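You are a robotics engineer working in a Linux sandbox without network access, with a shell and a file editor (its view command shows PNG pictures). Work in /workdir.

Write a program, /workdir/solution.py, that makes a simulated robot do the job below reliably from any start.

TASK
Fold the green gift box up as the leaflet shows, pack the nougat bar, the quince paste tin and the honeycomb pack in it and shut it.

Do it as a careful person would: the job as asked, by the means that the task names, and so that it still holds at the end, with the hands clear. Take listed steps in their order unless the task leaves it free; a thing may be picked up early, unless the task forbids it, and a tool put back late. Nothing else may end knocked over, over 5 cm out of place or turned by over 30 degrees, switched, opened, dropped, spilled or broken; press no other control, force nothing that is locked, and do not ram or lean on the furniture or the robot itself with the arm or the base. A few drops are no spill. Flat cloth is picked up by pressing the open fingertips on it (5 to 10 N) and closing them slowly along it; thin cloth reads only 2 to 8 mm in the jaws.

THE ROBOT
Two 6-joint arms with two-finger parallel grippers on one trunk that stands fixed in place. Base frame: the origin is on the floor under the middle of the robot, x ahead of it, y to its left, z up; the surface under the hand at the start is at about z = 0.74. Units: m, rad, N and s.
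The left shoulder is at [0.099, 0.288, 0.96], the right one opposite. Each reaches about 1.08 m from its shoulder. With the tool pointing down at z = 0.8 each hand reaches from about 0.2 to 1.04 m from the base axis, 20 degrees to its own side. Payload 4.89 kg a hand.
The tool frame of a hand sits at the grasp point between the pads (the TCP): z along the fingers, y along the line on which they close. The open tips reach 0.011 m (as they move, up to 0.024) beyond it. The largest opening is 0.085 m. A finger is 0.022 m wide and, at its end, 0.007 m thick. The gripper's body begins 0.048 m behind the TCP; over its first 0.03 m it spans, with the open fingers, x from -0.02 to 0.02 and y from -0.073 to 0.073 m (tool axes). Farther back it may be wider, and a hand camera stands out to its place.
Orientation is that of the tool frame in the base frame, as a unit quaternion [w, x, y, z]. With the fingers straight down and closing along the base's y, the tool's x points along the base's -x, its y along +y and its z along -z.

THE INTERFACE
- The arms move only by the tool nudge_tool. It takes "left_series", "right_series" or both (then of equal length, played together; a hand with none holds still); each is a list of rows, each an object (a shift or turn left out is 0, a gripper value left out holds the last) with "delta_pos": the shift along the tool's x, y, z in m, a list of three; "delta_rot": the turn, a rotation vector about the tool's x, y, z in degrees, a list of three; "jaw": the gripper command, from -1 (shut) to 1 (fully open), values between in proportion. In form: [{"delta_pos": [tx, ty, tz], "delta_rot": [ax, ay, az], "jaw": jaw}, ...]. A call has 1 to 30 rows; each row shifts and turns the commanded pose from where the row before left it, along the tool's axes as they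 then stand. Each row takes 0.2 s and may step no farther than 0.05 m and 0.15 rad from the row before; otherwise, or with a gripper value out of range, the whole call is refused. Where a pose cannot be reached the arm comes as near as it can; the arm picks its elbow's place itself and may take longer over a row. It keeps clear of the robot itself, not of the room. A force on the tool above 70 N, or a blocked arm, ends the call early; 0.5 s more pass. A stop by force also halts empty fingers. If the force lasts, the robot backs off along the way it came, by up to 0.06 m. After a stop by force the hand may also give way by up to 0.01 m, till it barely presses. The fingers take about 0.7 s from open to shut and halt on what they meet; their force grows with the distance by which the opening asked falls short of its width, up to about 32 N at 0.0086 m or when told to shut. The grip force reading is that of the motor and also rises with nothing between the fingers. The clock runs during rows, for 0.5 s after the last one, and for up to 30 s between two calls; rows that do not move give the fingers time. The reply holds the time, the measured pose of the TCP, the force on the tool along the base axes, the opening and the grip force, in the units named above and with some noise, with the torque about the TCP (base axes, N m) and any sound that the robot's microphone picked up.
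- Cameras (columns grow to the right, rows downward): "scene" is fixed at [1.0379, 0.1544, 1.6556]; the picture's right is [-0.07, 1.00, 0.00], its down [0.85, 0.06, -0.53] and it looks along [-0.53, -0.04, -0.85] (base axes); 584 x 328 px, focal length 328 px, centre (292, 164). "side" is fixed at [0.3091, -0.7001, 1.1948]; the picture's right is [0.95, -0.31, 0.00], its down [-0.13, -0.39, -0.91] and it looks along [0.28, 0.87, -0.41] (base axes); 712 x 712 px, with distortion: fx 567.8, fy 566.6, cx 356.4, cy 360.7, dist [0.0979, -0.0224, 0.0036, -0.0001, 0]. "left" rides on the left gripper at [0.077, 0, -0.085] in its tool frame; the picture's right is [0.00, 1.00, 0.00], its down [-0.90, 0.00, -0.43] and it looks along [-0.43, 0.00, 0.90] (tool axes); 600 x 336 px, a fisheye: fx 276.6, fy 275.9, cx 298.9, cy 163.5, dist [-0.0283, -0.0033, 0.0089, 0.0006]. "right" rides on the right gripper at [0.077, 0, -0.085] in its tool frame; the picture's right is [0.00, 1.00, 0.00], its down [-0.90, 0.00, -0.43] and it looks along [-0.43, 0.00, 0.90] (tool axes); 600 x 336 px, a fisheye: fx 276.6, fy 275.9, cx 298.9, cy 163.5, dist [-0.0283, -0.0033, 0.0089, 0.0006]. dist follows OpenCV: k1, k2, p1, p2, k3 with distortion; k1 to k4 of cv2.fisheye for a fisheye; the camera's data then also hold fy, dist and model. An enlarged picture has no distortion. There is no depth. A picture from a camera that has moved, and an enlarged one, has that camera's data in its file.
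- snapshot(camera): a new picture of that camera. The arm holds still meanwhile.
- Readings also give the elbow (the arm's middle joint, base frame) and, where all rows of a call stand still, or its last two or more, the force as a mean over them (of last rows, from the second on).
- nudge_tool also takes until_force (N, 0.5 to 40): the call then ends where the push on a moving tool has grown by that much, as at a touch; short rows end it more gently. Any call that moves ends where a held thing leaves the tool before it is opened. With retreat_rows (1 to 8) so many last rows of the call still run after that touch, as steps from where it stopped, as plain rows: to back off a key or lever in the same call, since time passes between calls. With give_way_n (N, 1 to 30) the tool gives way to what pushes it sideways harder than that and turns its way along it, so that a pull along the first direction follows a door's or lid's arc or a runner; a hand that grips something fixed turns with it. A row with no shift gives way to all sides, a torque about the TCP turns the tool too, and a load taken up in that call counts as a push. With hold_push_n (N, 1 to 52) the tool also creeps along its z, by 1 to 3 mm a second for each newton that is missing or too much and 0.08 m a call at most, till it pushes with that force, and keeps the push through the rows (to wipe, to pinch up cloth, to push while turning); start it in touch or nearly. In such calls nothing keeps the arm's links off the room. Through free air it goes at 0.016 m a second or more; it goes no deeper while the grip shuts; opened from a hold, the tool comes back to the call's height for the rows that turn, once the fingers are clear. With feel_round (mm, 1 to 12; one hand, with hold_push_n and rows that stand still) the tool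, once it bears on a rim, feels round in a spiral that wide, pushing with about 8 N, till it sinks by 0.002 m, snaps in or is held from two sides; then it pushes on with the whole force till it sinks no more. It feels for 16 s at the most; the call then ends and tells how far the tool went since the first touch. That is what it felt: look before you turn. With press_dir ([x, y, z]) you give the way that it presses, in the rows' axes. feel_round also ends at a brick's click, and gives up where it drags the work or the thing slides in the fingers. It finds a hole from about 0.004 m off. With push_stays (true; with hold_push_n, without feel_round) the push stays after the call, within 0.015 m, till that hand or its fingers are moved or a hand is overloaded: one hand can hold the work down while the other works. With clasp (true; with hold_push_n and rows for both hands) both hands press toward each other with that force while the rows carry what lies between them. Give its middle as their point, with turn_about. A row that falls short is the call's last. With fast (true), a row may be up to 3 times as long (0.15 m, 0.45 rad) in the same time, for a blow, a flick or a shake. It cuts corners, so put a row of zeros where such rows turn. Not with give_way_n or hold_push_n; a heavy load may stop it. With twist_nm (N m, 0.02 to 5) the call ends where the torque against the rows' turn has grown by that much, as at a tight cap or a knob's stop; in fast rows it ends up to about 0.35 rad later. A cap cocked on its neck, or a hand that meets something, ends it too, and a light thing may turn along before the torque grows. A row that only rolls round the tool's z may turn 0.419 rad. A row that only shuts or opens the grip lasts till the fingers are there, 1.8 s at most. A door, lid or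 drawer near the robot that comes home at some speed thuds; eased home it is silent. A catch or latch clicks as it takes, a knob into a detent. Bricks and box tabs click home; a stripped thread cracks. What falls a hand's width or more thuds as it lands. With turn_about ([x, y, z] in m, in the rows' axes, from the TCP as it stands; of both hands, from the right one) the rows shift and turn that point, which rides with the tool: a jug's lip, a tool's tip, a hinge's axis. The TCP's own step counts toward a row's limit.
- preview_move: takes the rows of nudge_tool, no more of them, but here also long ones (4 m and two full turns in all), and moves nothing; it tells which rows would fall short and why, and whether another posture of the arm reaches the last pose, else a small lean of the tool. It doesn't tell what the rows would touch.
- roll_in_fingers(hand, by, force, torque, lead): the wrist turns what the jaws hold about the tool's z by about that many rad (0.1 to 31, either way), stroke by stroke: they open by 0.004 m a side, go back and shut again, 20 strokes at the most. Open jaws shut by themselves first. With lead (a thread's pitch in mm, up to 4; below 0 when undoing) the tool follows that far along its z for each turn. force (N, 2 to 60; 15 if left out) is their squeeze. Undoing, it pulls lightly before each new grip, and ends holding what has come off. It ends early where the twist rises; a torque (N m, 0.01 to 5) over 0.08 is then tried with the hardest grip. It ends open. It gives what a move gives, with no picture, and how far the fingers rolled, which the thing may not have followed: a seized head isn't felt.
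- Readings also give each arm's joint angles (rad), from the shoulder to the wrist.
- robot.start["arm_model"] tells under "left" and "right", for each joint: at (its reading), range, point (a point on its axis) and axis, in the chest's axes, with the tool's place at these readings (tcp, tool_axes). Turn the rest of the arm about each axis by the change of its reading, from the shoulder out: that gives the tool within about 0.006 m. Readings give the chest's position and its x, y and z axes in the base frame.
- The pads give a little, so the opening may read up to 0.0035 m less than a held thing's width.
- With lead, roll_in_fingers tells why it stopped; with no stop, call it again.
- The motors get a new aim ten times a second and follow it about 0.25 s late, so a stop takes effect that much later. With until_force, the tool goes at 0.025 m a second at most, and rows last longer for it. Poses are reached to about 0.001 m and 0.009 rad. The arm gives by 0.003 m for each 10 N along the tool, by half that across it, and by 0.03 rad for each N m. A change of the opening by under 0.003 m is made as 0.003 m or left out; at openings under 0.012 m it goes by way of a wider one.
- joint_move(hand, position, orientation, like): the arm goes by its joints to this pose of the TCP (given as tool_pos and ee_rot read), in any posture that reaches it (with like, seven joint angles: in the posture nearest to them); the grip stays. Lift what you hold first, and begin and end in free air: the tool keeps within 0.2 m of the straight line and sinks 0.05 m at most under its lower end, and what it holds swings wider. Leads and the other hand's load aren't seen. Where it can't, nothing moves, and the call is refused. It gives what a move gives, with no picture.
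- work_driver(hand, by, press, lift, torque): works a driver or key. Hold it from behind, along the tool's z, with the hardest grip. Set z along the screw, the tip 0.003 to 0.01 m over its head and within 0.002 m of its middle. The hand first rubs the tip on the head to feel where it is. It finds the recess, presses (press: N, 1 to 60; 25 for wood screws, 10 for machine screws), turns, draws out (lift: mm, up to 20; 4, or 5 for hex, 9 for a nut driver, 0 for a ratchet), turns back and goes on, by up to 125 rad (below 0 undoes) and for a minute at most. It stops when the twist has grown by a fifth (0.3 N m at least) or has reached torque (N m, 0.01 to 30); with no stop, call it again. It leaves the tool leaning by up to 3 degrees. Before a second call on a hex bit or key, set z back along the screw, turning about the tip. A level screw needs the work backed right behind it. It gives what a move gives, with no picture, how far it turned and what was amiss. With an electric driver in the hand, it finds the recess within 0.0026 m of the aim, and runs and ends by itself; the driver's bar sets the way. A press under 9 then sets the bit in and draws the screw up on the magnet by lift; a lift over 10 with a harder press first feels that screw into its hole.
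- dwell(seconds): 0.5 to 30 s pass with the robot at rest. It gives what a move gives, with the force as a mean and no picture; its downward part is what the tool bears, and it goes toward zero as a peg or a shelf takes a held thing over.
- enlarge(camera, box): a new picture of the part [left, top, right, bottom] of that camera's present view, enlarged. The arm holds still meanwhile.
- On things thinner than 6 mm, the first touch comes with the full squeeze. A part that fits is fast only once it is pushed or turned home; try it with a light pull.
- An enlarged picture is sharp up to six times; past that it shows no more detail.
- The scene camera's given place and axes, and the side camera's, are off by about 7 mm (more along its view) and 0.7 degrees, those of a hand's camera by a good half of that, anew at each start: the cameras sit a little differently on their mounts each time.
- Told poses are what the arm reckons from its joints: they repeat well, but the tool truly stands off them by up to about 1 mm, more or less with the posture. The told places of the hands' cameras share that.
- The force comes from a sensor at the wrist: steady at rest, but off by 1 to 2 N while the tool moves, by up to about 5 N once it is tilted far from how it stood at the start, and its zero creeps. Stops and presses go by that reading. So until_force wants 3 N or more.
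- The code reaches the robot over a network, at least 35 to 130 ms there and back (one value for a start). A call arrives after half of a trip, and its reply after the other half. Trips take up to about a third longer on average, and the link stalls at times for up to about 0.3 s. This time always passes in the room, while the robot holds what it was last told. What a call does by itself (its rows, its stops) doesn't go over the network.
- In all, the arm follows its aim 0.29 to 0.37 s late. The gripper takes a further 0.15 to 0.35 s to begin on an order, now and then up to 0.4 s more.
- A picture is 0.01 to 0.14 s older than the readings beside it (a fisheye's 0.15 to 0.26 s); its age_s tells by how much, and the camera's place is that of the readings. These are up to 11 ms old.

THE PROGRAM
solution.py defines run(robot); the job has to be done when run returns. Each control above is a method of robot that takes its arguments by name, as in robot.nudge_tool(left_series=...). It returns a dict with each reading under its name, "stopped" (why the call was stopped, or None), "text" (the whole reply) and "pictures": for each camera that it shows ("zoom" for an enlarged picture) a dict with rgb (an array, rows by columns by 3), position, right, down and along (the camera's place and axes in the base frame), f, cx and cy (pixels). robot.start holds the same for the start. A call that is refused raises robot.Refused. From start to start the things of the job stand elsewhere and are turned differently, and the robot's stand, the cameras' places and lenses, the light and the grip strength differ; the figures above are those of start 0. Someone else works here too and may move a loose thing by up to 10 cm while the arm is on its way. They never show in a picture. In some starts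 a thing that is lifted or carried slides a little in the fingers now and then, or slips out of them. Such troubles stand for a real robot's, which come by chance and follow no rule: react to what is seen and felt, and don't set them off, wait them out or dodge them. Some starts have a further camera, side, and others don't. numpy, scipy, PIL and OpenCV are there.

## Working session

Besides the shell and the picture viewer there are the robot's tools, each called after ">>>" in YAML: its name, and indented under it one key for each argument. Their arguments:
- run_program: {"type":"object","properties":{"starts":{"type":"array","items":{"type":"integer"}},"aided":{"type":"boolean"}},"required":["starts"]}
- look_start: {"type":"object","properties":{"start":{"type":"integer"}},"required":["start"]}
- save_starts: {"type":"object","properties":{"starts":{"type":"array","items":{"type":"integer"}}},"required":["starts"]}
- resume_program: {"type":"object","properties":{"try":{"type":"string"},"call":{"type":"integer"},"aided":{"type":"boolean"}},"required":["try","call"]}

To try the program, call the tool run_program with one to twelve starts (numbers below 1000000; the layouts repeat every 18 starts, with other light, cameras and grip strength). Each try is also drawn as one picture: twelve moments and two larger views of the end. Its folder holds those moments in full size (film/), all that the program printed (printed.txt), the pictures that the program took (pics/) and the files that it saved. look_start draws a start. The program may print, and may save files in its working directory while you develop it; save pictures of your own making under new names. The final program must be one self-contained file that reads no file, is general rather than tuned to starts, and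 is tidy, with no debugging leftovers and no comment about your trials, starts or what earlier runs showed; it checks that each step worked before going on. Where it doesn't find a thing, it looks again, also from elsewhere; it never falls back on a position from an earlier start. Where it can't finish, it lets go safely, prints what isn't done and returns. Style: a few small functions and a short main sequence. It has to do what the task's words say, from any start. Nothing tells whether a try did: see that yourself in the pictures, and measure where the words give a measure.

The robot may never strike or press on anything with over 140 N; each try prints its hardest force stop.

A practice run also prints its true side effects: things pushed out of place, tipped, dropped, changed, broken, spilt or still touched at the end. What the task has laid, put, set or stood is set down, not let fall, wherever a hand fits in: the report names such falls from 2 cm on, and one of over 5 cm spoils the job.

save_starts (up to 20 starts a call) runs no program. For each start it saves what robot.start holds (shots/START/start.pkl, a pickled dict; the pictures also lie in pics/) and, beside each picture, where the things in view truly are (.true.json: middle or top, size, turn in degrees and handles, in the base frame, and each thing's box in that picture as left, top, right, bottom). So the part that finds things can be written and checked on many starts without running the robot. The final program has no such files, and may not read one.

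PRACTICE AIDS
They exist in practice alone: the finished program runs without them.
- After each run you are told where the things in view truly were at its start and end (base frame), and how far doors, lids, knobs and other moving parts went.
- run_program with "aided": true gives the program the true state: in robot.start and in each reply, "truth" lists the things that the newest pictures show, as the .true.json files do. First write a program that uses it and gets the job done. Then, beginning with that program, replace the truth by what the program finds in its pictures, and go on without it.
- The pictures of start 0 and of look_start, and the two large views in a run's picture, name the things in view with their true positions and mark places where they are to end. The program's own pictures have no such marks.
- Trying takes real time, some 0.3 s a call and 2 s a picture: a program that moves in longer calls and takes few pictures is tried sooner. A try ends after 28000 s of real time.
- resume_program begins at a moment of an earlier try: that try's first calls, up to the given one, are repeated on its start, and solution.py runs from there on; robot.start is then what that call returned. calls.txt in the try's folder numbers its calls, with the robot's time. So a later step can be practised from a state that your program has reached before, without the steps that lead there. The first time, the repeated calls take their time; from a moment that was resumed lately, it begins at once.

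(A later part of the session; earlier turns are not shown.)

```bash
cd /workdir; sed -n 780,1100p solution.py
```

```text
def release(arms, hand, good):
    let_go(arms, hand, good.width + 7)
    arms.go({hand: [above(arms, hand, 100)]}, step=30)


def carry(arms, hand, good, way):
    """Takes the held good along (spot, height) pairs; tells whether it stayed held."""
    stopped = arms.move({hand: [over(*point, good.width - SQUEEZE) for point in way]}, step=35)
    if stopped and SLIPPED not in stopped:
        raise Trouble(f"carrying the {good.name} was stopped: {stopped}")
    if stopped or not holds(arms, hand, good):
        release(arms, hand, good)
        return False
    return True


def set_down(arms, hand, good, place):
    """Lowers the good till it bears and lets it go; tells whether it did, or else met something on the way."""
    for _ in range(2):
        arms.move({hand: [over(place, 2, good.width - SQUEEZE)]}, until_force=4)
        if place.local(arms.pose(hand).tip)[2] < 20 or not holds(arms, hand, good):
            release(arms, hand, good)
            return True
    return False


def under(arms, hand):
    """The spot on the table below the hand."""
    tip, axes, _ = arms.aim[hand]
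    return Frame(*tip[:2], TABLE, np.degrees(np.arctan2(-axes[1, 0], -axes[0, 0])))


def clear_table(arms, box, goal, views):
    """Lays aside the goods that are in the way of the blank or of the folding hands; gives the places of all."""
    def in_the_way(spot):
        depths = [cv2.pointPolygonTest(np.float32(FLAT.outline), place.local(point)[:2], True)
                  for place in route for point in rim(good, spot)]
        return abs(rim(good, spot)[:, 1]).min() < 400 or max(depths) > -25

    def is_free(spot):
        points = spot.world([[(x, y, 0) for x in range(-90, 91, 15) for y in (-45, 0, 45)]])
        shown = [view.shows(points) for view in views]
        on_table = np.any([each["wood"] | each[good.colour] for each in shown], axis=0)
        return (all(spot.distance(spots[other]) > 130 for other in GOODS if other != good)
                and on_table.mean() > 0.95 and not in_the_way(spot))

    spots = {good: seek(arms, good, views) for good in GOODS}
    route = slide_route(box, goal)
    for good in sorted(GOODS, key=lambda each: -abs(spots[each].origin[1])):
        if not in_the_way(spots[good]):
            continue
        for _ in range(5):
            hand, spot = sight(arms, good, spots[good])
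            spots[good] = spot
            if not in_the_way(spot):
                break
            slots = [Frame(x, hand * y, TABLE) for x in np.arange(goal.origin[0], 870, 30) for y in range(440, 600, 35)]
            slot = next(filter(is_free, sorted(slots, key=spot.distance)), None)
            if not slot:
                raise Trouble(f"there is no room to lay the {good.name} aside")
            if grip(arms, hand, good, spot) and carry(arms, hand, good, [(spot, 28), (slot, 28)]):
                if not set_down(arms, hand, good, slot):
                    raise Trouble(f"something lies where the {good.name} was to be laid aside")
                spots[good] = slot
                break
            spots[good] = under(arms, hand)
        else:
            raise Trouble(f"the {good.name} could not be laid aside")
    return spots


def slide_route(box, goal):
    """The blank's places on its way to the middle and then round; no flap wholly leaves the table, or it may catch."""
    start = wrap(box.yaw)
    yaws = np.linspace(start, 0, 2 + int(abs(start) / 4))
    turns = [Frame(*goal.origin + [95 * abs(sin(yaw)), 0, 0], yaw) for yaw in yaws]
    shifts = np.linspace(box.origin, turns[0].origin, 2 + int(box.distance(turns[0]) / 20))
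    return [Frame(*point, start) for point in shifts] + turns[1:]


def place_blank(arms, box, goal):
    """Both hands press lightly on the blank and slide it, turn by turn, till it lies at the goal."""
    def lookout(place, hand):
        return Frame(*place.origin).pose(0, hand * 190, 120)

    def touch(place, hand):
        return Frame(*place.origin, place.yaw - midway).pose(0, hand * 115, CARD + 1.5, (0, hand * 15))

    for _ in range(12):
        box = locate(arms, box, FLAT, lookout)
        if box.distance(goal) < 6 and abs(wrap(box.yaw)) < 2:
            return box
        route = [place for place in slide_route(box, goal) if abs(wrap(place.yaw - box.yaw)) <= 64]
        box, midway = route[-1], (route[0].yaw + route[-1].yaw) / 2
        arms.go({hand: [raised(touch(route[0], hand), 12)] for hand in NAME})
        arms.go({hand: [pressing(touch(route[0], hand), 11)] for hand in NAME}, step=6)
        arms.go({hand: [pressing(touch(place, hand), 11) for place in route[1:]] for hand in NAME})
        arms.go({hand: [raised(touch(box, hand), 12)] for hand in NAME}, step=8)
    raise Trouble("the flat box could not be slid to the table's edge")


def beside(box, hand):
    """The lookout from which a hand sees the folded box."""
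    return box.pose(-50, hand * 205, 125)


def move_box(arms, box, goal):
    """The left hand takes the open box by its wall and slides it to where the hands have room to shut it."""
    def astride_wall(place, z, gap):
        return opened(place.pose(-12, DOUBLE_Y, z, (-12, 0)), gap)

    for _ in range(3):
        box = locate(arms, box, BUILT, beside)
        if box.distance(goal) < 20 and abs(box.yaw - goal.yaw) < 4:
            return box
        arms.go({LEFT: [astride_wall(box, 95, 36), astride_wall(box, 48, 36)] + [astride_wall(box, 48, 7)] * 3,
                 RIGHT: [box.pose(-50, -300, 140)]})
        arms.go({LEFT: [astride_wall(goal, 48, 7)]}, step=25)
        let_go(arms, LEFT, 30)
        box = goal
    raise Trouble("the box could not be slid into place")


def put_in(arms, hand, good, spot, box, level):
    """Takes the gripped good into the box, or sets it down beside it if it meets something; gives the box's place."""
    aside = box.moved(-45, hand * 300, -hand * 60)
    on_table = spot.origin[2] == TABLE
    if not carry(arms, hand, good, [(spot, 28), (aside, 28)] if on_table else [(spot, 92 - level)]):
        return box
    box = locate(arms, box, BUILT, beside, [-hand])
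    place = Frame(*box.world([-3, 0, level]), box.yaw - hand * 90)
    way = [(box.moved(x, hand * y, -hand * 90), 92) for x, y in ((-45, 225), (-25, 60))] + [(place, 92 - level)]
    if carry(arms, hand, good, way if on_table else way[-1:]) and not set_down(arms, hand, good, place):
        if carry(arms, hand, good, [*way[::-1], (aside, 92)]) and not set_down(arms, hand, good, aside):
            raise Trouble(f"the {good.name} meets something wherever it is lowered")
    return box


def within(box, points, x, y):
    return np.all(abs(box.local(points)[..., :2]) < (x, y))


def pack(arms, box, good, spot, layer):
    """Lays the good across the middle of the box, on those that are in it; gives the box's place."""
    level = CARD + layer * THICK
    for _ in range(5):
        hand, spot = sight(arms, good, spot)
        if grip(arms, hand, good, spot):
            box = put_in(arms, hand, good, spot, box, level)
        spot = under(arms, hand)
        if abs(box.local(spot.origin)[1]) > 200:
            continue
        arms.go({hand: [shifted(above(arms, hand, 115), box.axes @ [-35, hand * 50, 0]), beside(box, hand)]})
        views = look(arms, hand, -hand)
        spot = find_good(views, good, arms.edge, box.moved(yaw=-hand * 90), level)
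        if not spot or not within(box, spot.origin, HALF_X, HALF_Y):
            spot = seek(arms, good, views)
        elif within(box, spot.origin, 20, 35) and within(box, rim(good, spot), HALF_X - 10, WING_Y - 6):
            return box
    raise Trouble(f"the {good.name} could not be laid in the box")


# ---- Shutting the lid ----

LID_HINGE = np.array([68.5, 0.0, 66.5])   # the crease between back wall and lid
LID, WING_Y = 129.8, 97.4                 # the lid's length, and where its wings join it
WINGS_IN = 38                             # the lid's angle at which its wings are well inside the walls


def on_lid(box, angle, along, below=0.0, y=0.0):
    """A point of the lid, which has come down from upright by that angle."""
    return box.world(LID_HINGE + turn(y=-angle) @ [-below, y, along])


def pin_wall(arms, box, x, others=None):
    """The left hand holds the box down by the top of its left wall."""
    touch = box.pose(x, 115, 68.5, (0, 12), -90)
    arms.go({LEFT: [backed(touch, 60), raised(touch, 9)], **(others or {})})
    arms.go({LEFT: [touch, pressing(touch, 22)]}, step=8)


def check_pinch(arms, hand, what):
    if not 1.2 < arms.pose(hand).gap < 6:
        raise Trouble(f"{what} is not between the fingers")


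def crease_tuck(arms, box):
    """Pinches the tuck flap of the upright lid and bends it so far that it stays half folded."""
    def holding(fold):
        grip = Pose(on_lid(box, 0, LID + 26, y=-30), box.pose(0, 0, 0, spin=90).axes, 0)
        grip = swung(grip, on_lid(box, 0, LID), box.axes[:, 1], -fold)
        return swung(grip, on_lid(box, 0, 0), box.axes[:, 1], np.interp(fold, [50, 96], [2, 10]))

    way_up = [box.pose(-20, -190, 240, spin=45, gap=50), box.pose(50, -110, 290, spin=80, gap=70)]
    pin_wall(arms, box, -15, others={RIGHT: way_up})
    arms.go({RIGHT: [raised(opened(holding(0), 70), 60), opened(holding(0), 70)]})
    arms.go({RIGHT: [holding(0)] * 3})
    check_pinch(arms, RIGHT, "the tuck flap")
    arms.go({RIGHT: [holding(fold) for fold in range(8, 97, 8)]})
    arms.wait(3)
    arms.go({RIGHT: [holding(fold) for fold in range(88, 55, -8)]})
    loose = backed(let_go(arms, RIGHT, 30), 55)
    arms.go({RIGHT: [loose, shifted(loose, box.axes @ [0, -150, 0])],
             LEFT: [raised(arms.aim[LEFT], 20), box.pose(-15, 200, 170, (0, 25), -90)]})


def enter_wings(arms, box):
    """Both hands pinch a wing, fold it in and bring the lid down till the wings are between the side walls."""
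    def holding(side, fold=0, angle=-2):
        grip = Pose(on_lid(box, 0, 72, y=side * (WING_Y + 33)), box.pose(0, 0, 0, (0, side * 34), -90 * side).axes, 0)
        grip = swung(grip, on_lid(box, 0, 0, y=side * WING_Y), [0, 0, side], fold)
        return swung(grip, on_lid(box, 0, 0), box.axes[:, 1], -angle)

    arms.go({side: [backed(opened(holding(side), 50), 70), opened(holding(side), 50)] for side in NAME})
    arms.go({side: [holding(side)] * 3 for side in NAME})
    arms.go({side: [holding(side, fold) for fold in range(8, 97, 8)] for side in NAME})
    for side in NAME:
        check_pinch(arms, side, f"the lid's {NAME[side]} wing")
    arms.go({side: [holding(side, 96, angle) for angle in range(2, WINGS_IN + 1, 4)] for side in NAME})


def on_tuck(box, angle, fold, radius):
    """A point on the outer face of the tuck flap."""
    face = CARD / 2
    return on_lid(box, angle, LID + radius * cos(fold) + face * sin(fold), radius * sin(fold) - face * cos(fold), -30)


def astride(box, angle, fold, radius=46, along=106):
    """The right hand with one fingertip on the lid and the other on its tuck flap."""
    rear, front = on_lid(box, angle, along, -CARD / 2, -30), on_tuck(box, angle, fold, radius)
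    x, _, z = (rear - front) @ box.axes
    axes = box.pose(0, 0, 0, (-np.degrees(np.arctan2(z, x)), 0), 90).axes
    return fingertip_at((rear + front) / 2, axes, np.hypot(x, z) - 2, 0)


def leave_wing(arms, box, hand):
    clear = backed(let_go(arms, hand, 16), 50)
    arms.go({hand: [clear, box.pose(-50, hand * 200, 190, (-25, hand * 15), -45 * hand)]})


def tuck_in(arms, box):
    """The right hand, astride the lid, guides the tuck flap in behind the front wall and presses the lid home."""
    def pusher(angle, lift=0.0):
        return fingertip_at(on_lid(box, angle, 104, -CARD / 2 - lift, -30), box.pose(0, 0, 0, spin=90).axes, 80, -1)

    steps = [(WINGS_IN + fold / 5 - 10, fold) for fold in range(60, 111, 10)]
    steps += [(56, 114), (62, 114, 44, 100), (66, 113, 39, 98), (70, 111, 32, 98), (74, 108, 25, 100)]
    pin_wall(arms, box, 30)
    arms.go({RIGHT: [astride(box, *step) for step in steps]}, step=6)
    arms.go({RIGHT: [pusher(75)]})
    arms.go({RIGHT: [pusher(angle) for angle in (80, 85, 88)] + [pressing(pusher(88), 14)] * 2}, step=4)
    arms.go({RIGHT: [pusher(88, 10), pusher(88, 90)], LEFT: [raised(arms.aim[LEFT], h) for h in (15, 90)]}, step=20)
    arms.wait(2)


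def is_shut(arms, box):
    """Whether the hands see no lid stand up over the far side wall and no flap stand out before the front wall."""
    arms.go({hand: [box.pose(-50, hand * 150, 180)] for hand in NAME})
    return all(is_bare(view, box.world(points)) for hand, view in zip(NAME, look(arms, *NAME))
               for points in (patch((-62, 20), (-hand * 112, -hand * 135), 73), patch((-98, -75), (-60, 60))))


def shut_box(arms, box):
    """Creases the tuck flap, puts the wings and then the flap inside the walls, and presses the lid down."""
    box = locate(arms, box, BUILT, beside)
    crease_tuck(arms, box)
    enter_wings(arms, box)
    leave_wing(arms, box, RIGHT)
    for attempt in range(3):
        start = astride(box, WINGS_IN, 50)
        aside = shifted(start, box.axes @ [0, -110, 50])
        arms.go({RIGHT: [above(arms, RIGHT, 190), aside, raised(start, 40), raised(start, 10)]})
        arms.go({RIGHT: [start]}, step=6)
        if attempt == 0:
            leave_wing(arms, box, LEFT)
        tuck_in(arms, box)
        box = locate(arms, box, BUILT, beside)
        if is_shut(arms, box):
            return
    raise Trouble("the lid does not stay down")


# ---- The job ----


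def withdraw(arms):
    """Sets down what is held, lets go and lifts both hands clear."""
    for hand in NAME:
        pose = arms.aim[hand]
        if 40 < pose.gap < arms.pose(hand).gap - 1.2:
            arms.move({hand: [raised(pose, TABLE + 2 - pose.tip[2])]}, until_force=4)
        loose = opened(arms.aim[hand], min(FULL, arms.pose(hand).gap + 8))
        arms.move({hand: [loose] * 3 + [backed(loose, 30), raised(backed(loose, 30), 70)]}, step=15)


def run(robot):
    arms = Arms(robot)
    to_do = ["fold the box", *(f"pack the {good.name}" for good in GOODS), "shut the box"]
    try:
        box, views = survey(arms)
        at_edge = Frame(np.clip(460, arms.edge + 97, arms.edge + 106), 0, TABLE)
        spots = clear_table(arms, box, at_edge, views)
        box = fold_box(arms, place_blank(arms, box, at_edge))
        to_do.pop(0)
        box = move_box(arms, box, Frame(max(at_edge.origin[0], 620), 0, TABLE))
        for layer, good in enumerate(GOODS):
            box = pack(arms, box, good, spots[good], layer)
            to_do.pop(0)
        shut_box(arms, box)
        print("The box is folded, packed and shut.")
    except (Trouble, robot.Refused) as trouble:
        print(f"Stopped because {trouble}. Not done: {', '.join(to_do)}.")
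        withdraw(arms)
```

>>> run_program:
  starts: [307,328,349,368,388,408,7201,18004,36007,54008,90010,180012]

```text
start 307: the program ran to its end; ended at 489 s after 253 calls; force stops 0; side effects: none; picture: runs/021_start307/film.png
truly, at the start (base frame, m): green gift box middle [0.672, 0.016, 0.741], turned -121.0 degrees; nougat bar middle [0.802, -0.479, 0.749], turned 71.0 degrees; green gift box inside top [0.676, 0.014, 0.743], turned -121.0 degrees; quince paste tin middle [0.588, 0.447, 0.749], turned -24.0 degrees; honeycomb pack middle [0.692, 0.326, 0.749], turned -88.0 degrees; green gift box right wall top middle [0.58, -0.135, 0.741], turned to 0.0 degrees (shut 90.0, open 0.0); green gift box right inner wall middle [0.562, -0.165, 0.741], turned to 0.0 degrees (shut 90.0, open 0.0); green gift box right outer wall middle [0.599, -0.104, 0.741], turned to 0.0 degrees (shut 90.0, open 0.0); green gift box right front ear middle [0.519, -0.048, 0.741], turned to -0.0 degrees (shut 90.0, open 0.0); green gift box left front ear middle [0.659, 0.182, 0.741], turned to -0.0 degrees (shut 90.0, open 0.0); green gift box right back ear middle [0.686, -0.15, 0.741], turned to 0.0 degrees (shut 90.0, open 0.0); green gift box left inner wall middle [0.782, 0.198, 0.741], turned to 0.0 degrees (shut 90.0, open 0.0); green gift box left wall top middle [0.764, 0.168, 0.741], turned to 0.0 degrees (shut 90.0, open 0.0); green gift box left outer wall middle [0.745, 0.137, 0.741], turned to 0.0 degrees (shut 90.0, open 0.0); green gift box front wall middle [0.588, 0.068, 0.741], turned to 0.0 degrees (shut 90.0, open 0.0); green gift box back wall middle [0.757, -0.035, 0.741], turned to -0.0 degrees (shut 90.0, open 0.0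)
truly, at the end (base frame, m): green gift box middle [0.61, -0.008, 0.741], turned -89.0 degrees; nougat bar middle [0.606, -0.01, 0.752], turned 91.0 degrees; green gift box inside top [0.614, -0.008, 0.743], turned -89.0 degrees; quince paste tin middle [0.607, -0.007, 0.77], turned -89.0 degrees; honeycomb pack middle [0.608, -0.006, 0.788], turned -89.0 degrees; green gift box right wall top middle [0.612, -0.113, 0.807], turned to 85.4 degrees (shut 90.0, open 0.0); green gift box left wall top middle [0.608, 0.097, 0.807], turned to 83.9 degrees (shut 90.0, open 0.0); green gift box right front ear middle [0.575, -0.114, 0.773], turned to 89.6 degrees (shut 90.0, open 0.0); green gift box right lid wing middle [0.611, -0.106, 0.781], turned to 89.0 degrees (shut 90.0, open 0.0); green gift box left front ear middle [0.571, 0.096, 0.773], turned to 89.6 degrees (shut 90.0, open 0.0); green gift box left lid wing middle [0.608, 0.089, 0.781], turned to 89.0 degrees (shut 90.0, open 0.0); green gift box right outer wall middle [0.612, -0.117, 0.774], turned to 89.6 degrees (shut 90.0, open 0.0); green gift box right inner wall middle [0.612, -0.11, 0.775], turned to 93.9 degrees (shut 90.0, open 0.0); green gift box left outer wall middle [0.608, 0.1, 0.774], turned to 89.6 degrees (shut 90.0, open 0.0); green gift box left inner wall middle [0.609, 0.093, 0.775], turned to 95.4 degrees (shut 90.0, open 0.0); green gift box right back ear middle [0.648, -0.113, 0.772], turned to 89.6 degrees (shut 90.0, open 0.0)
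truly, parts that move: green gift box right wall top turns from 90 (shut) to 0 (open) degrees: 0 at the start, -0.5 to 86.9 on the way, 85.4 at the end; green gift box right inner wall turns from 90 (shut) to 0 (open) degrees: 0 at the start, 0 to 131.9 on the way, 93.9 at the end; green gift box right outer wall turns from 90 (shut) to 0 (open) degrees: 0 at the start, 0 to 90.5 on the way, 89.6 at the end; green gift box right front ear turns from 90 (shut) to 0 (open) degrees: -0 at the start, -65.7 to 154.2 on the way, 89.6 at the end; green gift box left front ear turns from 90 (shut) to 0 (open) degrees: -0 at the start, -65.7 to 150.3 on the way, 89.6 at the end; green gift box right back ear turns from 90 (shut) to 0 (open) degrees: 0 at the start, -41.2 to 150.8 on the way, 89.6 at the end; green gift box left inner wall turns from 90 (shut) to 0 (open) degrees: 0 at the start, 0 to 131.4 on the way, 95.4 at the end; green gift box left wall top turns from 90 (shut) to 0 (open) degrees: 0 at the start, 0 to 85.2 on the way, 83.9 at the end
The box is folded, packed and shut.

start 328: the program ran to its end; ended at 522 s after 288 calls; force stops 0; side effects: none; picture: runs/021_start328/film.png
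truly, at the start (base frame, m): green gift box middle [0.699, 0.144, 0.741], turned -159.0 degrees; nougat bar middle [0.695, -0.258, 0.749], turned -22.0 degrees; green gift box inside top [0.7, 0.14, 0.743], turned -159.0 degrees; quince paste tin middle [0.53, 0.494, 0.749], turned -121.0 degrees; honeycomb pack middle [0.816, 0.47, 0.749], turned -141.0 degrees; green gift box right back ear middle [0.607, 0.005, 0.741], turned to 0.0 degrees (shut 90.0, open 0.0); green gift box right lid wing middle [0.654, -0.084, 0.741], turned to 0.0 degrees (shut 90.0, open 0.0); green gift box right wall top middle [0.533, 0.082, 0.741], turned to 0.0 degrees (shut 90.0, open 0.0); green gift box right inner wall middle [0.5, 0.07, 0.741], turned to 0.0 degrees (shut 90.0, open 0.0); green gift box right outer wall middle [0.567, 0.095, 0.741], turned to 0.0 degrees (shut 90.0, open 0.0); green gift box back wall middle [0.734, 0.051, 0.741], turned to -0.0 degrees (shut 90.0, open 0.0); green gift box lid middle [0.768, -0.04, 0.741], turned to 0.0 degrees (shut 90.0, open 0.0); green gift box right front ear middle [0.538, 0.188, 0.741], turned to -0.0 degrees (shut 90.0, open 0.0); green gift box front wall middle [0.664, 0.237, 0.741], turned to 0.0 degrees (shut 90.0, open 0.0); green gift box tuck flap middle [0.801, -0.128, 0.741], turned to -0.0 degrees (shut 90.0, open 0.0); green gift box left front ear middle [0.791, 0.283, 0.741], turned to -0.0 degrees (shut 90.0, open 0.0)
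truly, at the end (base frame, m): green gift box middle [0.618, 0.001, 0.741], turned -89.0 degrees; nougat bar middle [0.613, 0.0, 0.752], turned 91.0 degrees; green gift box inside top [0.622, 0.001, 0.743], turned -89.0 degrees; quince paste tin middle [0.615, 0.002, 0.77], turned 91.0 degrees; honeycomb pack middle [0.615, 0.003, 0.788], turned 91.0 degrees; green gift box left wall top middle [0.616, 0.106, 0.807], turned to 79.7 degrees (shut 90.0, open 0.0); green gift box right wall top middle [0.62, -0.104, 0.806], turned to 93.1 degrees (shut 90.0, open 0.0); green gift box right front ear middle [0.583, -0.105, 0.773], turned to 89.6 degrees (shut 90.0, open 0.0); green gift box left front ear middle [0.579, 0.106, 0.773], turned to 89.6 degrees (shut 90.0, open 0.0); green gift box right lid wing middle [0.619, -0.096, 0.781], turned to 88.4 degrees (shut 90.0, open 0.0); green gift box left lid wing middle [0.616, 0.099, 0.78], turned to 89.0 degrees (shut 90.0, open 0.0); green gift box right outer wall middle [0.62, -0.107, 0.774], turned to 89.6 degrees (shut 90.0, open 0.0); green gift box left outer wall middle [0.616, 0.11, 0.774], turned to 89.7 degrees (shut 90.0, open 0.0); green gift box left inner wall middle [0.616, 0.103, 0.776], turned to 99.6 degrees (shut 90.0, open 0.0); green gift box right inner wall middle [0.62, -0.1, 0.774], turned to 86.9 degrees (shut 90.0, open 0.0); green gift box right back ear middle [0.656, -0.103, 0.772], turned to 89.6 degrees (shut 90.0, open 0.0)
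truly, parts that move: green gift box right back ear turns from 90 (shut) to 0 (open) degrees: 0 at the start, -45.4 to 151.1 on the way, 89.6 at the end; green gift box right lid wing turns from 90 (shut) to 0 (open) degrees: 0 at the start, -0.1 to 95.4 on the way, 88.4 at the end; green gift box right wall top turns from 90 (shut) to 0 (open) degrees: 0 at the start, 0 to 94.6 on the way, 93.1 at the end; green gift box right inner wall turns from 90 (shut) to 0 (open) degrees: 0 at the start, 0 to 132 on the way, 86.9 at the end; green gift box right outer wall turns from 90 (shut) to 0 (open) degrees: 0 at the start, 0 to 90.5 on the way, 89.6 at the end; green gift box back wall turns from 90 (shut) to 0 (open) degrees: -0 at the start, -0 to 153 on the way, 91.2 at the end; green gift box lid turns from 90 (shut) to 0 (open) degrees: 0 at the start, -5 to 90.2 on the way, 90.2 at the end; green gift box right front ear turns from 90 (shut) to 0 (open) degrees: -0 at the start, -60.1 to 151.6 on the way, 89.6 at the end
The box is folded, packed and shut.

start 349: the program ran to its end; ended at 519 s after 280 calls; force stops 0; side effects: none; picture: runs/021_start349/film.png
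truly, at the start (base frame, m): green gift box middle [0.575, -0.001, 0.741], turned -59.0 degrees; nougat bar middle [0.556, -0.389, 0.749], turned 51.0 degrees; green gift box inside top [0.578, 0.001, 0.743], turned -59.0 degrees; quince paste tin middle [0.579, 0.404, 0.749], turned 152.0 degrees; honeycomb pack middle [0.715, 0.42, 0.749], turned -159.0 degrees; green gift box right front ear middle [0.559, -0.167, 0.741], turned to -0.0 degrees (shut 90.0, open 0.0); green gift box front wall middle [0.49, -0.051, 0.741], turned to 0.0 degrees (shut 90.0, open 0.0); green gift box right outer wall middle [0.646, -0.122, 0.741], turned to 0.0 degrees (shut 90.0, open 0.0); green gift box right wall top middle [0.665, -0.153, 0.741], turned to 0.0 degrees (shut 90.0, open 0.0); green gift box right inner wall middle [0.683, -0.184, 0.741], turned to 0.0 degrees (shut 90.0, open 0.0); green gift box right back ear middle [0.728, -0.067, 0.741], turned to 0.0 degrees (shut 90.0, open 0.0); green gift box back wall middle [0.66, 0.05, 0.741], turned to -0.0 degrees (shut 90.0, open 0.0); green gift box left front ear middle [0.422, 0.066, 0.741], turned to -0.0 degrees (shut 90.0, open 0.0); green gift box left back ear middle [0.591, 0.165, 0.741], turned to 0.0 degrees (shut 90.0, open 0.0); green gift box left inner wall middle [0.467, 0.182, 0.741], turned to 0.0 degrees (shut 90.0, open 0.0); green gift box left outer wall middle [0.503, 0.121, 0.741], turned to 0.0 degrees (shut 90.0, open 0.0)
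truly, at the end (base frame, m): green gift box middle [0.614, 0.0, 0.741], turned -89.0 degrees; nougat bar middle [0.61, -0.001, 0.752], turned 91.0 degrees; green gift box inside top [0.618, 0.0, 0.743], turned -89.0 degrees; quince paste tin middle [0.61, -0.001, 0.77], turned 91.0 degrees; honeycomb pack middle [0.611, 0.003, 0.788], turned 91.0 degrees; green gift box right wall top middle [0.616, -0.105, 0.807], turned to 87.4 degrees (shut 90.0, open 0.0); green gift box left wall top middle [0.613, 0.105, 0.807], turned to 90.2 degrees (shut 90.0, open 0.0); green gift box right front ear middle [0.579, -0.105, 0.773], turned to 89.6 degrees (shut 90.0, open 0.0); green gift box left front ear middle [0.576, 0.105, 0.773], turned to 89.6 degrees (shut 90.0, open 0.0); green gift box right lid wing middle [0.615, -0.097, 0.781], turned to 89.0 degrees (shut 90.0, open 0.0); green gift box left lid wing middle [0.613, 0.098, 0.781], turned to 89.0 degrees (shut 90.0, open 0.0); green gift box right outer wall middle [0.616, -0.108, 0.774], turned to 89.6 degrees (shut 90.0, open 0.0); green gift box left outer wall middle [0.613, 0.109, 0.774], turned to 89.6 degrees (shut 90.0, open 0.0); green gift box right inner wall middle [0.616, -0.101, 0.775], turned to 92.0 degrees (shut 90.0, open 0.0); green gift box left inner wall middle [0.613, 0.102, 0.774], turned to 89.2 degrees (shut 90.0, open 0.0); green gift box right back ear middle [0.652, -0.104, 0.772], turned to 89.6 degrees (shut 90.0, open 0.0)
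truly, parts that move: green gift box right front ear turns from 90 (shut) to 0 (open) degrees: -0 at the start, -69.6 to 153.2 on the way, 89.6 at the end; green gift box front wall turns from 90 (shut) to 0 (open) degrees: 0 at the start, 0 to 158.5 on the way, 89.2 at the end; green gift box right outer wall turns from 90 (shut) to 0 (open) degrees: 0 at the start, 0 to 90.5 on the way, 89.6 at the end; green gift box right wall top turns from 90 (shut) to 0 (open) degrees: 0 at the start, -0.3 to 88.8 on the way, 87.4 at the end; green gift box right inner wall turns from 90 (shut) to 0 (open) degrees: 0 at the start, 0 to 130.7 on the way, 92 at the end; green gift box right back ear turns from 90 (shut) to 0 (open) degrees: 0 at the start, -49.7 to 151 on the way, 89.6 at the end; green gift box back wall turns from 90 (shut) to 0 (open) degrees: -0 at the start, -0 to 154.1 on the way, 91.2 at the end; green gift box left front ear turns from 90 (shut) to 0 (open) degrees: -0 at the start, -69.6 to 152.9 on the way, 89.6 at the end
The box is folded, packed and shut.

start 368: the program ran to its end; ended at 528 s after 304 calls; force stops 0; side effects: none; picture: runs/021_start368/film.png
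truly, at the start (base frame, m): green gift box middle [0.611, -0.052, 0.741], turned -133.0 degrees; nougat bar middle [0.612, -0.483, 0.749], turned 113.0 degrees; green gift box inside top [0.614, -0.055, 0.743], turned -133.0 degrees; quince paste tin middle [0.569, 0.269, 0.749], turned 40.0 degrees; honeycomb pack middle [0.759, 0.262, 0.749], turned 107.0 degrees; green gift box left inner wall middle [0.756, 0.102, 0.741], turned to 0.0 degrees (shut 90.0, open 0.0); green gift box left front ear middle [0.632, 0.113, 0.741], turned to -0.0 degrees (shut 90.0, open 0.0); green gift box left wall top middle [0.732, 0.076, 0.741], turned to 0.0 degrees (shut 90.0, open 0.0); green gift box left outer wall middle [0.707, 0.05, 0.741], turned to 0.0 degrees (shut 90.0, open 0.0); green gift box right back ear middle [0.589, -0.217, 0.741], turned to 0.0 degrees (shut 90.0, open 0.0); green gift box right inner wall middle [0.465, -0.206, 0.741], turned to 0.0 degrees (shut 90.0, open 0.0); green gift box right wall top middle [0.489, -0.181, 0.741], turned to 0.0 degrees (shut 90.0, open 0.0); green gift box right lid wing middle [0.671, -0.276, 0.741], turned to 0.0 degrees (shut 90.0, open 0.0); green gift box right outer wall middle [0.514, -0.155, 0.741], turned to 0.0 degrees (shut 90.0, open 0.0); green gift box left back ear middle [0.774, -0.021, 0.741], turned to 0.0 degrees (shut 90.0, open 0.0); green gift box front wall middle [0.539, 0.016, 0.741], turned to 0.0 degrees (shut 90.0, open 0.0)
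truly, at the end (base frame, m): green gift box middle [0.621, -0.001, 0.741], turned -90.0 degrees; nougat bar middle [0.617, -0.002, 0.752], turned -89.0 degrees; green gift box inside top [0.625, -0.001, 0.743], turned -90.0 degrees; quince paste tin middle [0.617, -0.002, 0.77], turned -89.0 degrees; honeycomb pack middle [0.618, 0.002, 0.788], turned 91.0 degrees; green gift box left wall top middle [0.621, 0.104, 0.807], turned to 80.1 degrees (shut 90.0, open 0.0); green gift box right wall top middle [0.622, -0.106, 0.806], turned to 92.3 degrees (shut 90.0, open 0.0); green gift box right front ear middle [0.585, -0.106, 0.773], turned to 89.6 degrees (shut 90.0, open 0.0); green gift box left front ear middle [0.584, 0.104, 0.773], turned to 89.6 degrees (shut 90.0, open 0.0); green gift box right lid wing middle [0.621, -0.098, 0.782], turned to 88.6 degrees (shut 90.0, open 0.0); green gift box left lid wing middle [0.62, 0.097, 0.782], turned to 89.0 degrees (shut 90.0, open 0.0); green gift box right outer wall middle [0.622, -0.109, 0.774], turned to 89.6 degrees (shut 90.0, open 0.0); green gift box left outer wall middle [0.621, 0.108, 0.774], turned to 89.7 degrees (shut 90.0, open 0.0); green gift box left inner wall middle [0.621, 0.101, 0.776], turned to 99.2 degrees (shut 90.0, open 0.0); green gift box right inner wall middle [0.622, -0.102, 0.774], turned to 87.5 degrees (shut 90.0, open 0.0); green gift box right back ear middle [0.658, -0.106, 0.772], turned to 89.6 degrees (shut 90.0, open 0.0)
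truly, parts that move: green gift box left inner wall turns from 90 (shut) to 0 (open) degrees: 0 at the start, 0 to 133.5 on the way, 99.2 at the end; green gift box left front ear turns from 90 (shut) to 0 (open) degrees: -0 at the start, -68.2 to 153.8 on the way, 89.6 at the end; green gift box left wall top turns from 90 (shut) to 0 (open) degrees: 0 at the start, 0 to 83 on the way, 80.1 at the end; green gift box left outer wall turns from 90 (shut) to 0 (open) degrees: 0 at the start, 0 to 90.5 on the way, 89.7 at the end; green gift box right back ear turns from 90 (shut) to 0 (open) degrees: 0 at the start, -49.9 to 149.3 on the way, 89.6 at the end; green gift box right inner wall turns from 90 (shut) to 0 (open) degrees: 0 at the start, 0 to 133.1 on the way, 87.5 at the end; green gift box right wall top turns from 90 (shut) to 0 (open) degrees: 0 at the start, -0.6 to 94 on the way, 92.3 at the end; green gift box right lid wing turns from 90 (shut) to 0 (open) degrees: 0 at the start, 0 to 96.5 on the way, 88.6 at the end
The box is folded, packed and shut.

start 388: the program ran to its end; ended at 499 s after 262 calls; force stops 0; side effects: none; picture: runs/021_start388/film.png
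truly, at the start (base frame, m): green gift box middle [0.683, -0.092, 0.741], turned -48.0 degrees; nougat bar middle [0.636, -0.356, 0.749], turned 108.0 degrees; green gift box inside top [0.686, -0.089, 0.743], turned -48.0 degrees; quince paste tin middle [0.686, 0.312, 0.749], turned -106.0 degrees; honeycomb pack middle [0.705, 0.448, 0.749], turned 65.0 degrees; green gift box front wall middle [0.61, -0.159, 0.741], turned to 0.0 degrees (shut 90.0, open 0.0); green gift box left front ear middle [0.52, -0.058, 0.741], turned to -0.0 degrees (shut 90.0, open 0.0); green gift box left lid wing middle [0.748, 0.131, 0.741], turned to 0.0 degrees (shut 90.0, open 0.0); green gift box right front ear middle [0.702, -0.258, 0.741], turned to -0.0 degrees (shut 90.0, open 0.0); green gift box left back ear middle [0.665, 0.073, 0.741], turned to 0.0 degrees (shut 90.0, open 0.0); green gift box left outer wall middle [0.588, 0.012, 0.741], turned to 0.0 degrees (shut 90.0, open 0.0); green gift box left wall top middle [0.564, 0.039, 0.741], turned to 0.0 degrees (shut 90.0, open 0.0); green gift box right outer wall middle [0.778, -0.196, 0.741], turned to 0.0 degrees (shut 90.0, open 0.0); green gift box left inner wall middle [0.54, 0.065, 0.741], turned to 0.0 degrees (shut 90.0, open 0.0); green gift box right wall top middle [0.802, -0.223, 0.741], turned to 0.0 degrees (shut 90.0, open 0.0); green gift box tuck flap middle [0.898, 0.103, 0.741], turned to -0.0 degrees (shut 90.0, open 0.0)
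truly, at the end (base frame, m): green gift box middle [0.607, -0.006, 0.741], turned -87.0 degrees; nougat bar middle [0.603, -0.007, 0.752], turned -88.0 degrees; green gift box inside top [0.611, -0.005, 0.743], turned -87.0 degrees; quince paste tin middle [0.604, -0.006, 0.77], turned 94.0 degrees; honeycomb pack middle [0.605, -0.005, 0.788], turned -87.0 degrees; green gift box right wall top middle [0.613, -0.111, 0.807], turned to 90.0 degrees (shut 90.0, open 0.0); green gift box left wall top middle [0.602, 0.099, 0.807], turned to 87.7 degrees (shut 90.0, open 0.0); green gift box right front ear middle [0.576, -0.112, 0.773], turned to 89.6 degrees (shut 90.0, open 0.0); green gift box left front ear middle [0.566, 0.098, 0.773], turned to 89.6 degrees (shut 90.0, open 0.0); green gift box right lid wing middle [0.612, -0.103, 0.78], turned to 88.7 degrees (shut 90.0, open 0.0); green gift box left lid wing middle [0.602, 0.092, 0.78], turned to 89.1 degrees (shut 90.0, open 0.0); green gift box right outer wall middle [0.613, -0.114, 0.774], turned to 89.6 degrees (shut 90.0, open 0.0); green gift box left outer wall middle [0.602, 0.103, 0.774], turned to 89.6 degrees (shut 90.0, open 0.0); green gift box right inner wall middle [0.612, -0.107, 0.774], turned to 89.7 degrees (shut 90.0, open 0.0); green gift box left inner wall middle [0.603, 0.096, 0.775], turned to 91.7 degrees (shut 90.0, open 0.0); green gift box right back ear middle [0.648, -0.109, 0.772], turned to 89.6 degrees (shut 90.0, open 0.0)
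truly, parts that move: green gift box front wall turns from 90 (shut) to 0 (open) degrees: 0 at the start, 0 to 156.8 on the way, 89.2 at the end; green gift box left front ear turns from 90 (shut) to 0 (open) degrees: -0 at the start, -64 to 152.2 on the way, 89.6 at the end; green gift box left lid wing turns from 90 (shut) to 0 (open) degrees: 0 at the start, -0.7 to 96.7 on the way, 89.1 at the end; green gift box right front ear turns from 90 (shut) to 0 (open) degrees: -0 at the start, -64 to 152.2 on the way, 89.6 at the end; green gift box left back ear turns from 90 (shut) to 0 (open) degrees: 0 at the start, -40.2 to 151 on the way, 89.6 at the end; green gift box left outer wall turns from 90 (shut) to 0 (open) degrees: 0 at the start, 0 to 90.5 on the way, 89.6 at the end; green gift box left wall top turns from 90 (shut) to 0 (open) degrees: 0 at the start, -0.4 to 89 on the way, 87.7 at the end; green gift box right outer wall turns from 90 (shut) to 0 (open) degrees: 0 at the start, 0 to 90.5 on the way, 89.6 at the end
The box is folded, packed and shut.

start 408: the program ran to its end; ended at 563 s after 307 calls; force stops 0; side effects: none; picture: runs/021_start408/film.png
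truly, at the start (base frame, m): green gift box middle [0.732, -0.09, 0.741], turned -13.0 degrees; nougat bar middle [0.753, -0.34, 0.749], turned 24.0 degrees; green gift box inside top [0.732, -0.086, 0.743], turned -13.0 degrees; quince paste tin middle [0.579, 0.441, 0.749], turned -159.0 degrees; honeycomb pack middle [0.693, 0.351, 0.749], turned 174.0 degrees; green gift box left front ear middle [0.578, -0.156, 0.741], turned to -0.0 degrees (shut 90.0, open 0.0); green gift box front wall middle [0.71, -0.186, 0.741], turned to 0.0 degrees (shut 90.0, open 0.0); green gift box left outer wall middle [0.594, -0.059, 0.741], turned to 0.0 degrees (shut 90.0, open 0.0); green gift box left wall top middle [0.559, -0.051, 0.741], turned to 0.0 degrees (shut 90.0, open 0.0); green gift box left inner wall middle [0.525, -0.043, 0.741], turned to 0.0 degrees (shut 90.0, open 0.0); green gift box right front ear middle [0.842, -0.215, 0.741], turned to -0.0 degrees (shut 90.0, open 0.0); green gift box left lid wing middle [0.657, 0.13, 0.741], turned to 0.0 degrees (shut 90.0, open 0.0); green gift box tuck flap middle [0.795, 0.193, 0.741], turned to -0.0 degrees (shut 90.0, open 0.0); green gift box left back ear middle [0.621, 0.035, 0.741], turned to 0.0 degrees (shut 90.0, open 0.0); green gift box back wall middle [0.753, 0.007, 0.741], turned to -0.0 degrees (shut 90.0, open 0.0); green gift box right outer wall middle [0.869, -0.121, 0.741], turned to 0.0 degrees (shut 90.0, open 0.0)
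truly, at the end (base frame, m): green gift box middle [0.608, -0.002, 0.741], turned -87.0 degrees; nougat bar middle [0.603, -0.005, 0.752], turned 93.0 degrees; green gift box inside top [0.612, -0.002, 0.743], turned -87.0 degrees; quince paste tin middle [0.604, -0.003, 0.77], turned 93.0 degrees; honeycomb pack middle [0.604, -0.002, 0.788], turned 94.0 degrees; green gift box right wall top middle [0.613, -0.107, 0.807], turned to 80.9 degrees (shut 90.0, open 0.0); green gift box left wall top middle [0.602, 0.103, 0.807], turned to 89.4 degrees (shut 90.0, open 0.0); green gift box left front ear middle [0.565, 0.101, 0.773], turned to 89.6 degrees (shut 90.0, open 0.0); green gift box right front ear middle [0.576, -0.109, 0.773], turned to 89.6 degrees (shut 90.0, open 0.0); green gift box left lid wing middle [0.601, 0.095, 0.781], turned to 89.0 degrees (shut 90.0, open 0.0); green gift box right lid wing middle [0.612, -0.1, 0.781], turned to 89.0 degrees (shut 90.0, open 0.0); green gift box left outer wall middle [0.602, 0.106, 0.774], turned to 89.6 degrees (shut 90.0, open 0.0); green gift box right outer wall middle [0.613, -0.111, 0.774], turned to 89.6 degrees (shut 90.0, open 0.0); green gift box right inner wall middle [0.613, -0.104, 0.776], turned to 98.4 degrees (shut 90.0, open 0.0); green gift box left inner wall middle [0.602, 0.099, 0.775], turned to 90.0 degrees (shut 90.0, open 0.0); green gift box left back ear middle [0.638, 0.104, 0.772], turned to 89.6 degrees (shut 90.0, open 0.0)
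truly, parts that move: green gift box left front ear turns from 90 (shut) to 0 (open) degrees: -0 at the start, -68 to 152.6 on the way, 89.6 at the end; green gift box front wall turns from 90 (shut) to 0 (open) degrees: 0 at the start, 0 to 158 on the way, 89.2 at the end; green gift box left outer wall turns from 90 (shut) to 0 (open) degrees: 0 at the start, 0 to 90.5 on the way, 89.6 at the end; green gift box left wall top turns from 90 (shut) to 0 (open) degrees: 0 at the start, -0.6 to 90.9 on the way, 89.4 at the end; green gift box left inner wall turns from 90 (shut) to 0 (open) degrees: 0 at the start, 0 to 133.5 on the way, 90 at the end; green gift box right front ear turns from 90 (shut) to 0 (open) degrees: -0 at the start, -68 to 151.8 on the way, 89.6 at the end; green gift box left lid wing turns from 90 (shut) to 0 (open) degrees: 0 at the start, -0.7 to 96.6 on the way, 89 at the end; green gift box tuck flap turns from 90 (shut) to 0 (open) degrees: -0 at the start, -0 to 111.2 on the way, 90.1 at the end
The box is folded, packed and shut.

start 7201: the program ran to its end; ended at 533 s after 295 calls; force stops 0; side effects: none; picture: runs/021_start7201/film.png
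truly, at the start (base frame, m): green gift box middle [0.672, 0.016, 0.741], turned -121.0 degrees; nougat bar middle [0.802, -0.479, 0.749], turned 71.0 degrees; green gift box inside top [0.676, 0.014, 0.743], turned -121.0 degrees; quince paste tin middle [0.588, 0.447, 0.749], turned -24.0 degrees; honeycomb pack middle [0.692, 0.326, 0.749], turned -88.0 degrees; green gift box right inner wall middle [0.562, -0.165, 0.741], turned to 0.0 degrees (shut 90.0, open 0.0); green gift box right wall top middle [0.58, -0.135, 0.741], turned to 0.0 degrees (shut 90.0, open 0.0); green gift box right outer wall middle [0.599, -0.104, 0.741], turned to 0.0 degrees (shut 90.0, open 0.0); green gift box right front ear middle [0.519, -0.048, 0.741], turned to -0.0 degrees (shut 90.0, open 0.0); green gift box left front ear middle [0.659, 0.182, 0.741], turned to -0.0 degrees (shut 90.0, open 0.0); green gift box right back ear middle [0.686, -0.15, 0.741], turned to 0.0 degrees (shut 90.0, open 0.0); green gift box front wall middle [0.588, 0.068, 0.741], turned to 0.0 degrees (shut 90.0, open 0.0); green gift box left outer wall middle [0.745, 0.137, 0.741], turned to 0.0 degrees (shut 90.0, open 0.0); green gift box right lid wing middle [0.778, -0.19, 0.741], turned to 0.0 degrees (shut 90.0, open 0.0); green gift box left wall top middle [0.764, 0.168, 0.741], turned to 0.0 degrees (shut 90.0, open 0.0); green gift box back wall middle [0.757, -0.035, 0.741], turned to -0.0 degrees (shut 90.0, open 0.0)
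truly, at the end (base frame, m): green gift box middle [0.606, -0.004, 0.741], turned -89.0 degrees; nougat bar middle [0.6, -0.006, 0.752], turned 92.0 degrees; green gift box inside top [0.61, -0.004, 0.743], turned -89.0 degrees; quince paste tin middle [0.602, -0.004, 0.77], turned -88.0 degrees; honeycomb pack middle [0.603, -0.002, 0.788], turned -88.0 degrees; green gift box right wall top middle [0.608, -0.11, 0.806], turned to 91.3 degrees (shut 90.0, open 0.0); green gift box left wall top middle [0.603, 0.101, 0.807], turned to 83.1 degrees (shut 90.0, open 0.0); green gift box right front ear middle [0.571, -0.11, 0.773], turned to 89.6 degrees (shut 90.0, open 0.0); green gift box left front ear middle [0.566, 0.1, 0.773], turned to 89.6 degrees (shut 90.0, open 0.0); green gift box right lid wing middle [0.608, -0.102, 0.78], turned to 88.3 degrees (shut 90.0, open 0.0); green gift box left lid wing middle [0.603, 0.093, 0.78], turned to 89.1 degrees (shut 90.0, open 0.0); green gift box right outer wall middle [0.608, -0.113, 0.774], turned to 89.6 degrees (shut 90.0, open 0.0); green gift box left outer wall middle [0.603, 0.104, 0.774], turned to 89.6 degrees (shut 90.0, open 0.0); green gift box left inner wall middle [0.603, 0.097, 0.775], turned to 96.2 degrees (shut 90.0, open 0.0); green gift box right inner wall middle [0.608, -0.106, 0.774], turned to 88.7 degrees (shut 90.0, open 0.0); green gift box right back ear middle [0.644, -0.109, 0.772], turned to 89.6 degrees (shut 90.0, open 0.0)
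truly, parts that move: green gift box right inner wall turns from 90 (shut) to 0 (open) degrees: 0 at the start, 0 to 130.3 on the way, 88.7 at the end; green gift box right wall top turns from 90 (shut) to 0 (open) degrees: 0 at the start, 0 to 92.7 on the way, 91.3 at the end; green gift box right outer wall turns from 90 (shut) to 0 (open) degrees: 0 at the start, 0 to 90.5 on the way, 89.6 at the end; green gift box right front ear turns from 90 (shut) to 0 (open) degrees: -0 at the start, -68 to 154.3 on the way, 89.6 at the end; green gift box left front ear turns from 90 (shut) to 0 (open) degrees: -0 at the start, -68 to 151.8 on the way, 89.6 at the end; green gift box right back ear turns from 90 (shut) to 0 (open) degrees: 0 at the start, -47.1 to 149.6 on the way, 89.6 at the end; green gift box front wall turns from 90 (shut) to 0 (open) degrees: 0 at the start, 0 to 158 on the way, 89.2 at the end; green gift box left outer wall turns from 90 (shut) to 0 (open) degrees: 0 at the start, 0 to 90.5 on the way, 89.6 at the end
The box is folded, packed and shut.

start 18004: the program ran to its end; ended at 535 s after 286 calls; force stops 1, the hardest at 70 N; side effects: none; picture: runs/021_start18004/film.png
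truly, at the start (base frame, m): green gift box middle [0.699, 0.144, 0.741], turned -159.0 degrees; nougat bar middle [0.695, -0.258, 0.749], turned -22.0 degrees; green gift box inside top [0.7, 0.14, 0.743], turned -159.0 degrees; quince paste tin middle [0.53, 0.494, 0.749], turned -121.0 degrees; honeycomb pack middle [0.816, 0.47, 0.749], turned -141.0 degrees; green gift box right back ear middle [0.607, 0.005, 0.741], turned to 0.0 degrees (shut 90.0, open 0.0); green gift box right lid wing middle [0.654, -0.084, 0.741], turned to 0.0 degrees (shut 90.0, open 0.0); green gift box right wall top middle [0.533, 0.082, 0.741], turned to 0.0 degrees (shut 90.0, open 0.0); green gift box right inner wall middle [0.5, 0.07, 0.741], turned to 0.0 degrees (shut 90.0, open 0.0); green gift box right outer wall middle [0.567, 0.095, 0.741], turned to 0.0 degrees (shut 90.0, open 0.0); green gift box right front ear middle [0.538, 0.188, 0.741], turned to -0.0 degrees (shut 90.0, open 0.0); green gift box front wall middle [0.664, 0.237, 0.741], turned to 0.0 degrees (shut 90.0, open 0.0); green gift box back wall middle [0.734, 0.051, 0.741], turned to -0.0 degrees (shut 90.0, open 0.0); green gift box lid middle [0.768, -0.04, 0.741], turned to 0.0 degrees (shut 90.0, open 0.0); green gift box tuck flap middle [0.801, -0.128, 0.741], turned to -0.0 degrees (shut 90.0, open 0.0); green gift box left front ear middle [0.791, 0.283, 0.741], turned to -0.0 degrees (shut 90.0, open 0.0)
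truly, at the end (base frame, m): green gift box middle [0.617, 0.001, 0.741], turned -89.0 degrees; nougat bar middle [0.612, -0.002, 0.752], turned 91.0 degrees; green gift box inside top [0.621, 0.001, 0.743], turned -89.0 degrees; quince paste tin middle [0.613, 0.002, 0.77], turned 91.0 degrees; honeycomb pack middle [0.615, 0.002, 0.788], turned 91.0 degrees; green gift box left wall top middle [0.616, 0.106, 0.807], turned to 81.7 degrees (shut 90.0, open 0.0); green gift box right wall top middle [0.619, -0.104, 0.806], turned to 92.3 degrees (shut 90.0, open 0.0); green gift box left front ear middle [0.579, 0.106, 0.773], turned to 89.6 degrees (shut 90.0, open 0.0); green gift box right front ear middle [0.582, -0.105, 0.773], turned to 89.6 degrees (shut 90.0, open 0.0); green gift box left lid wing middle [0.615, 0.098, 0.782], turned to 89.0 degrees (shut 90.0, open 0.0); green gift box right lid wing middle [0.618, -0.097, 0.782], turned to 88.6 degrees (shut 90.0, open 0.0); green gift box left outer wall middle [0.616, 0.11, 0.774], turned to 89.6 degrees (shut 90.0, open 0.0); green gift box right outer wall middle [0.619, -0.107, 0.774], turned to 89.6 degrees (shut 90.0, open 0.0); green gift box left inner wall middle [0.616, 0.102, 0.775], turned to 97.6 degrees (shut 90.0, open 0.0); green gift box right inner wall middle [0.619, -0.101, 0.774], turned to 87.5 degrees (shut 90.0, open 0.0); green gift box right back ear middle [0.655, -0.104, 0.772], turned to 89.6 degrees (shut 90.0, open 0.0)
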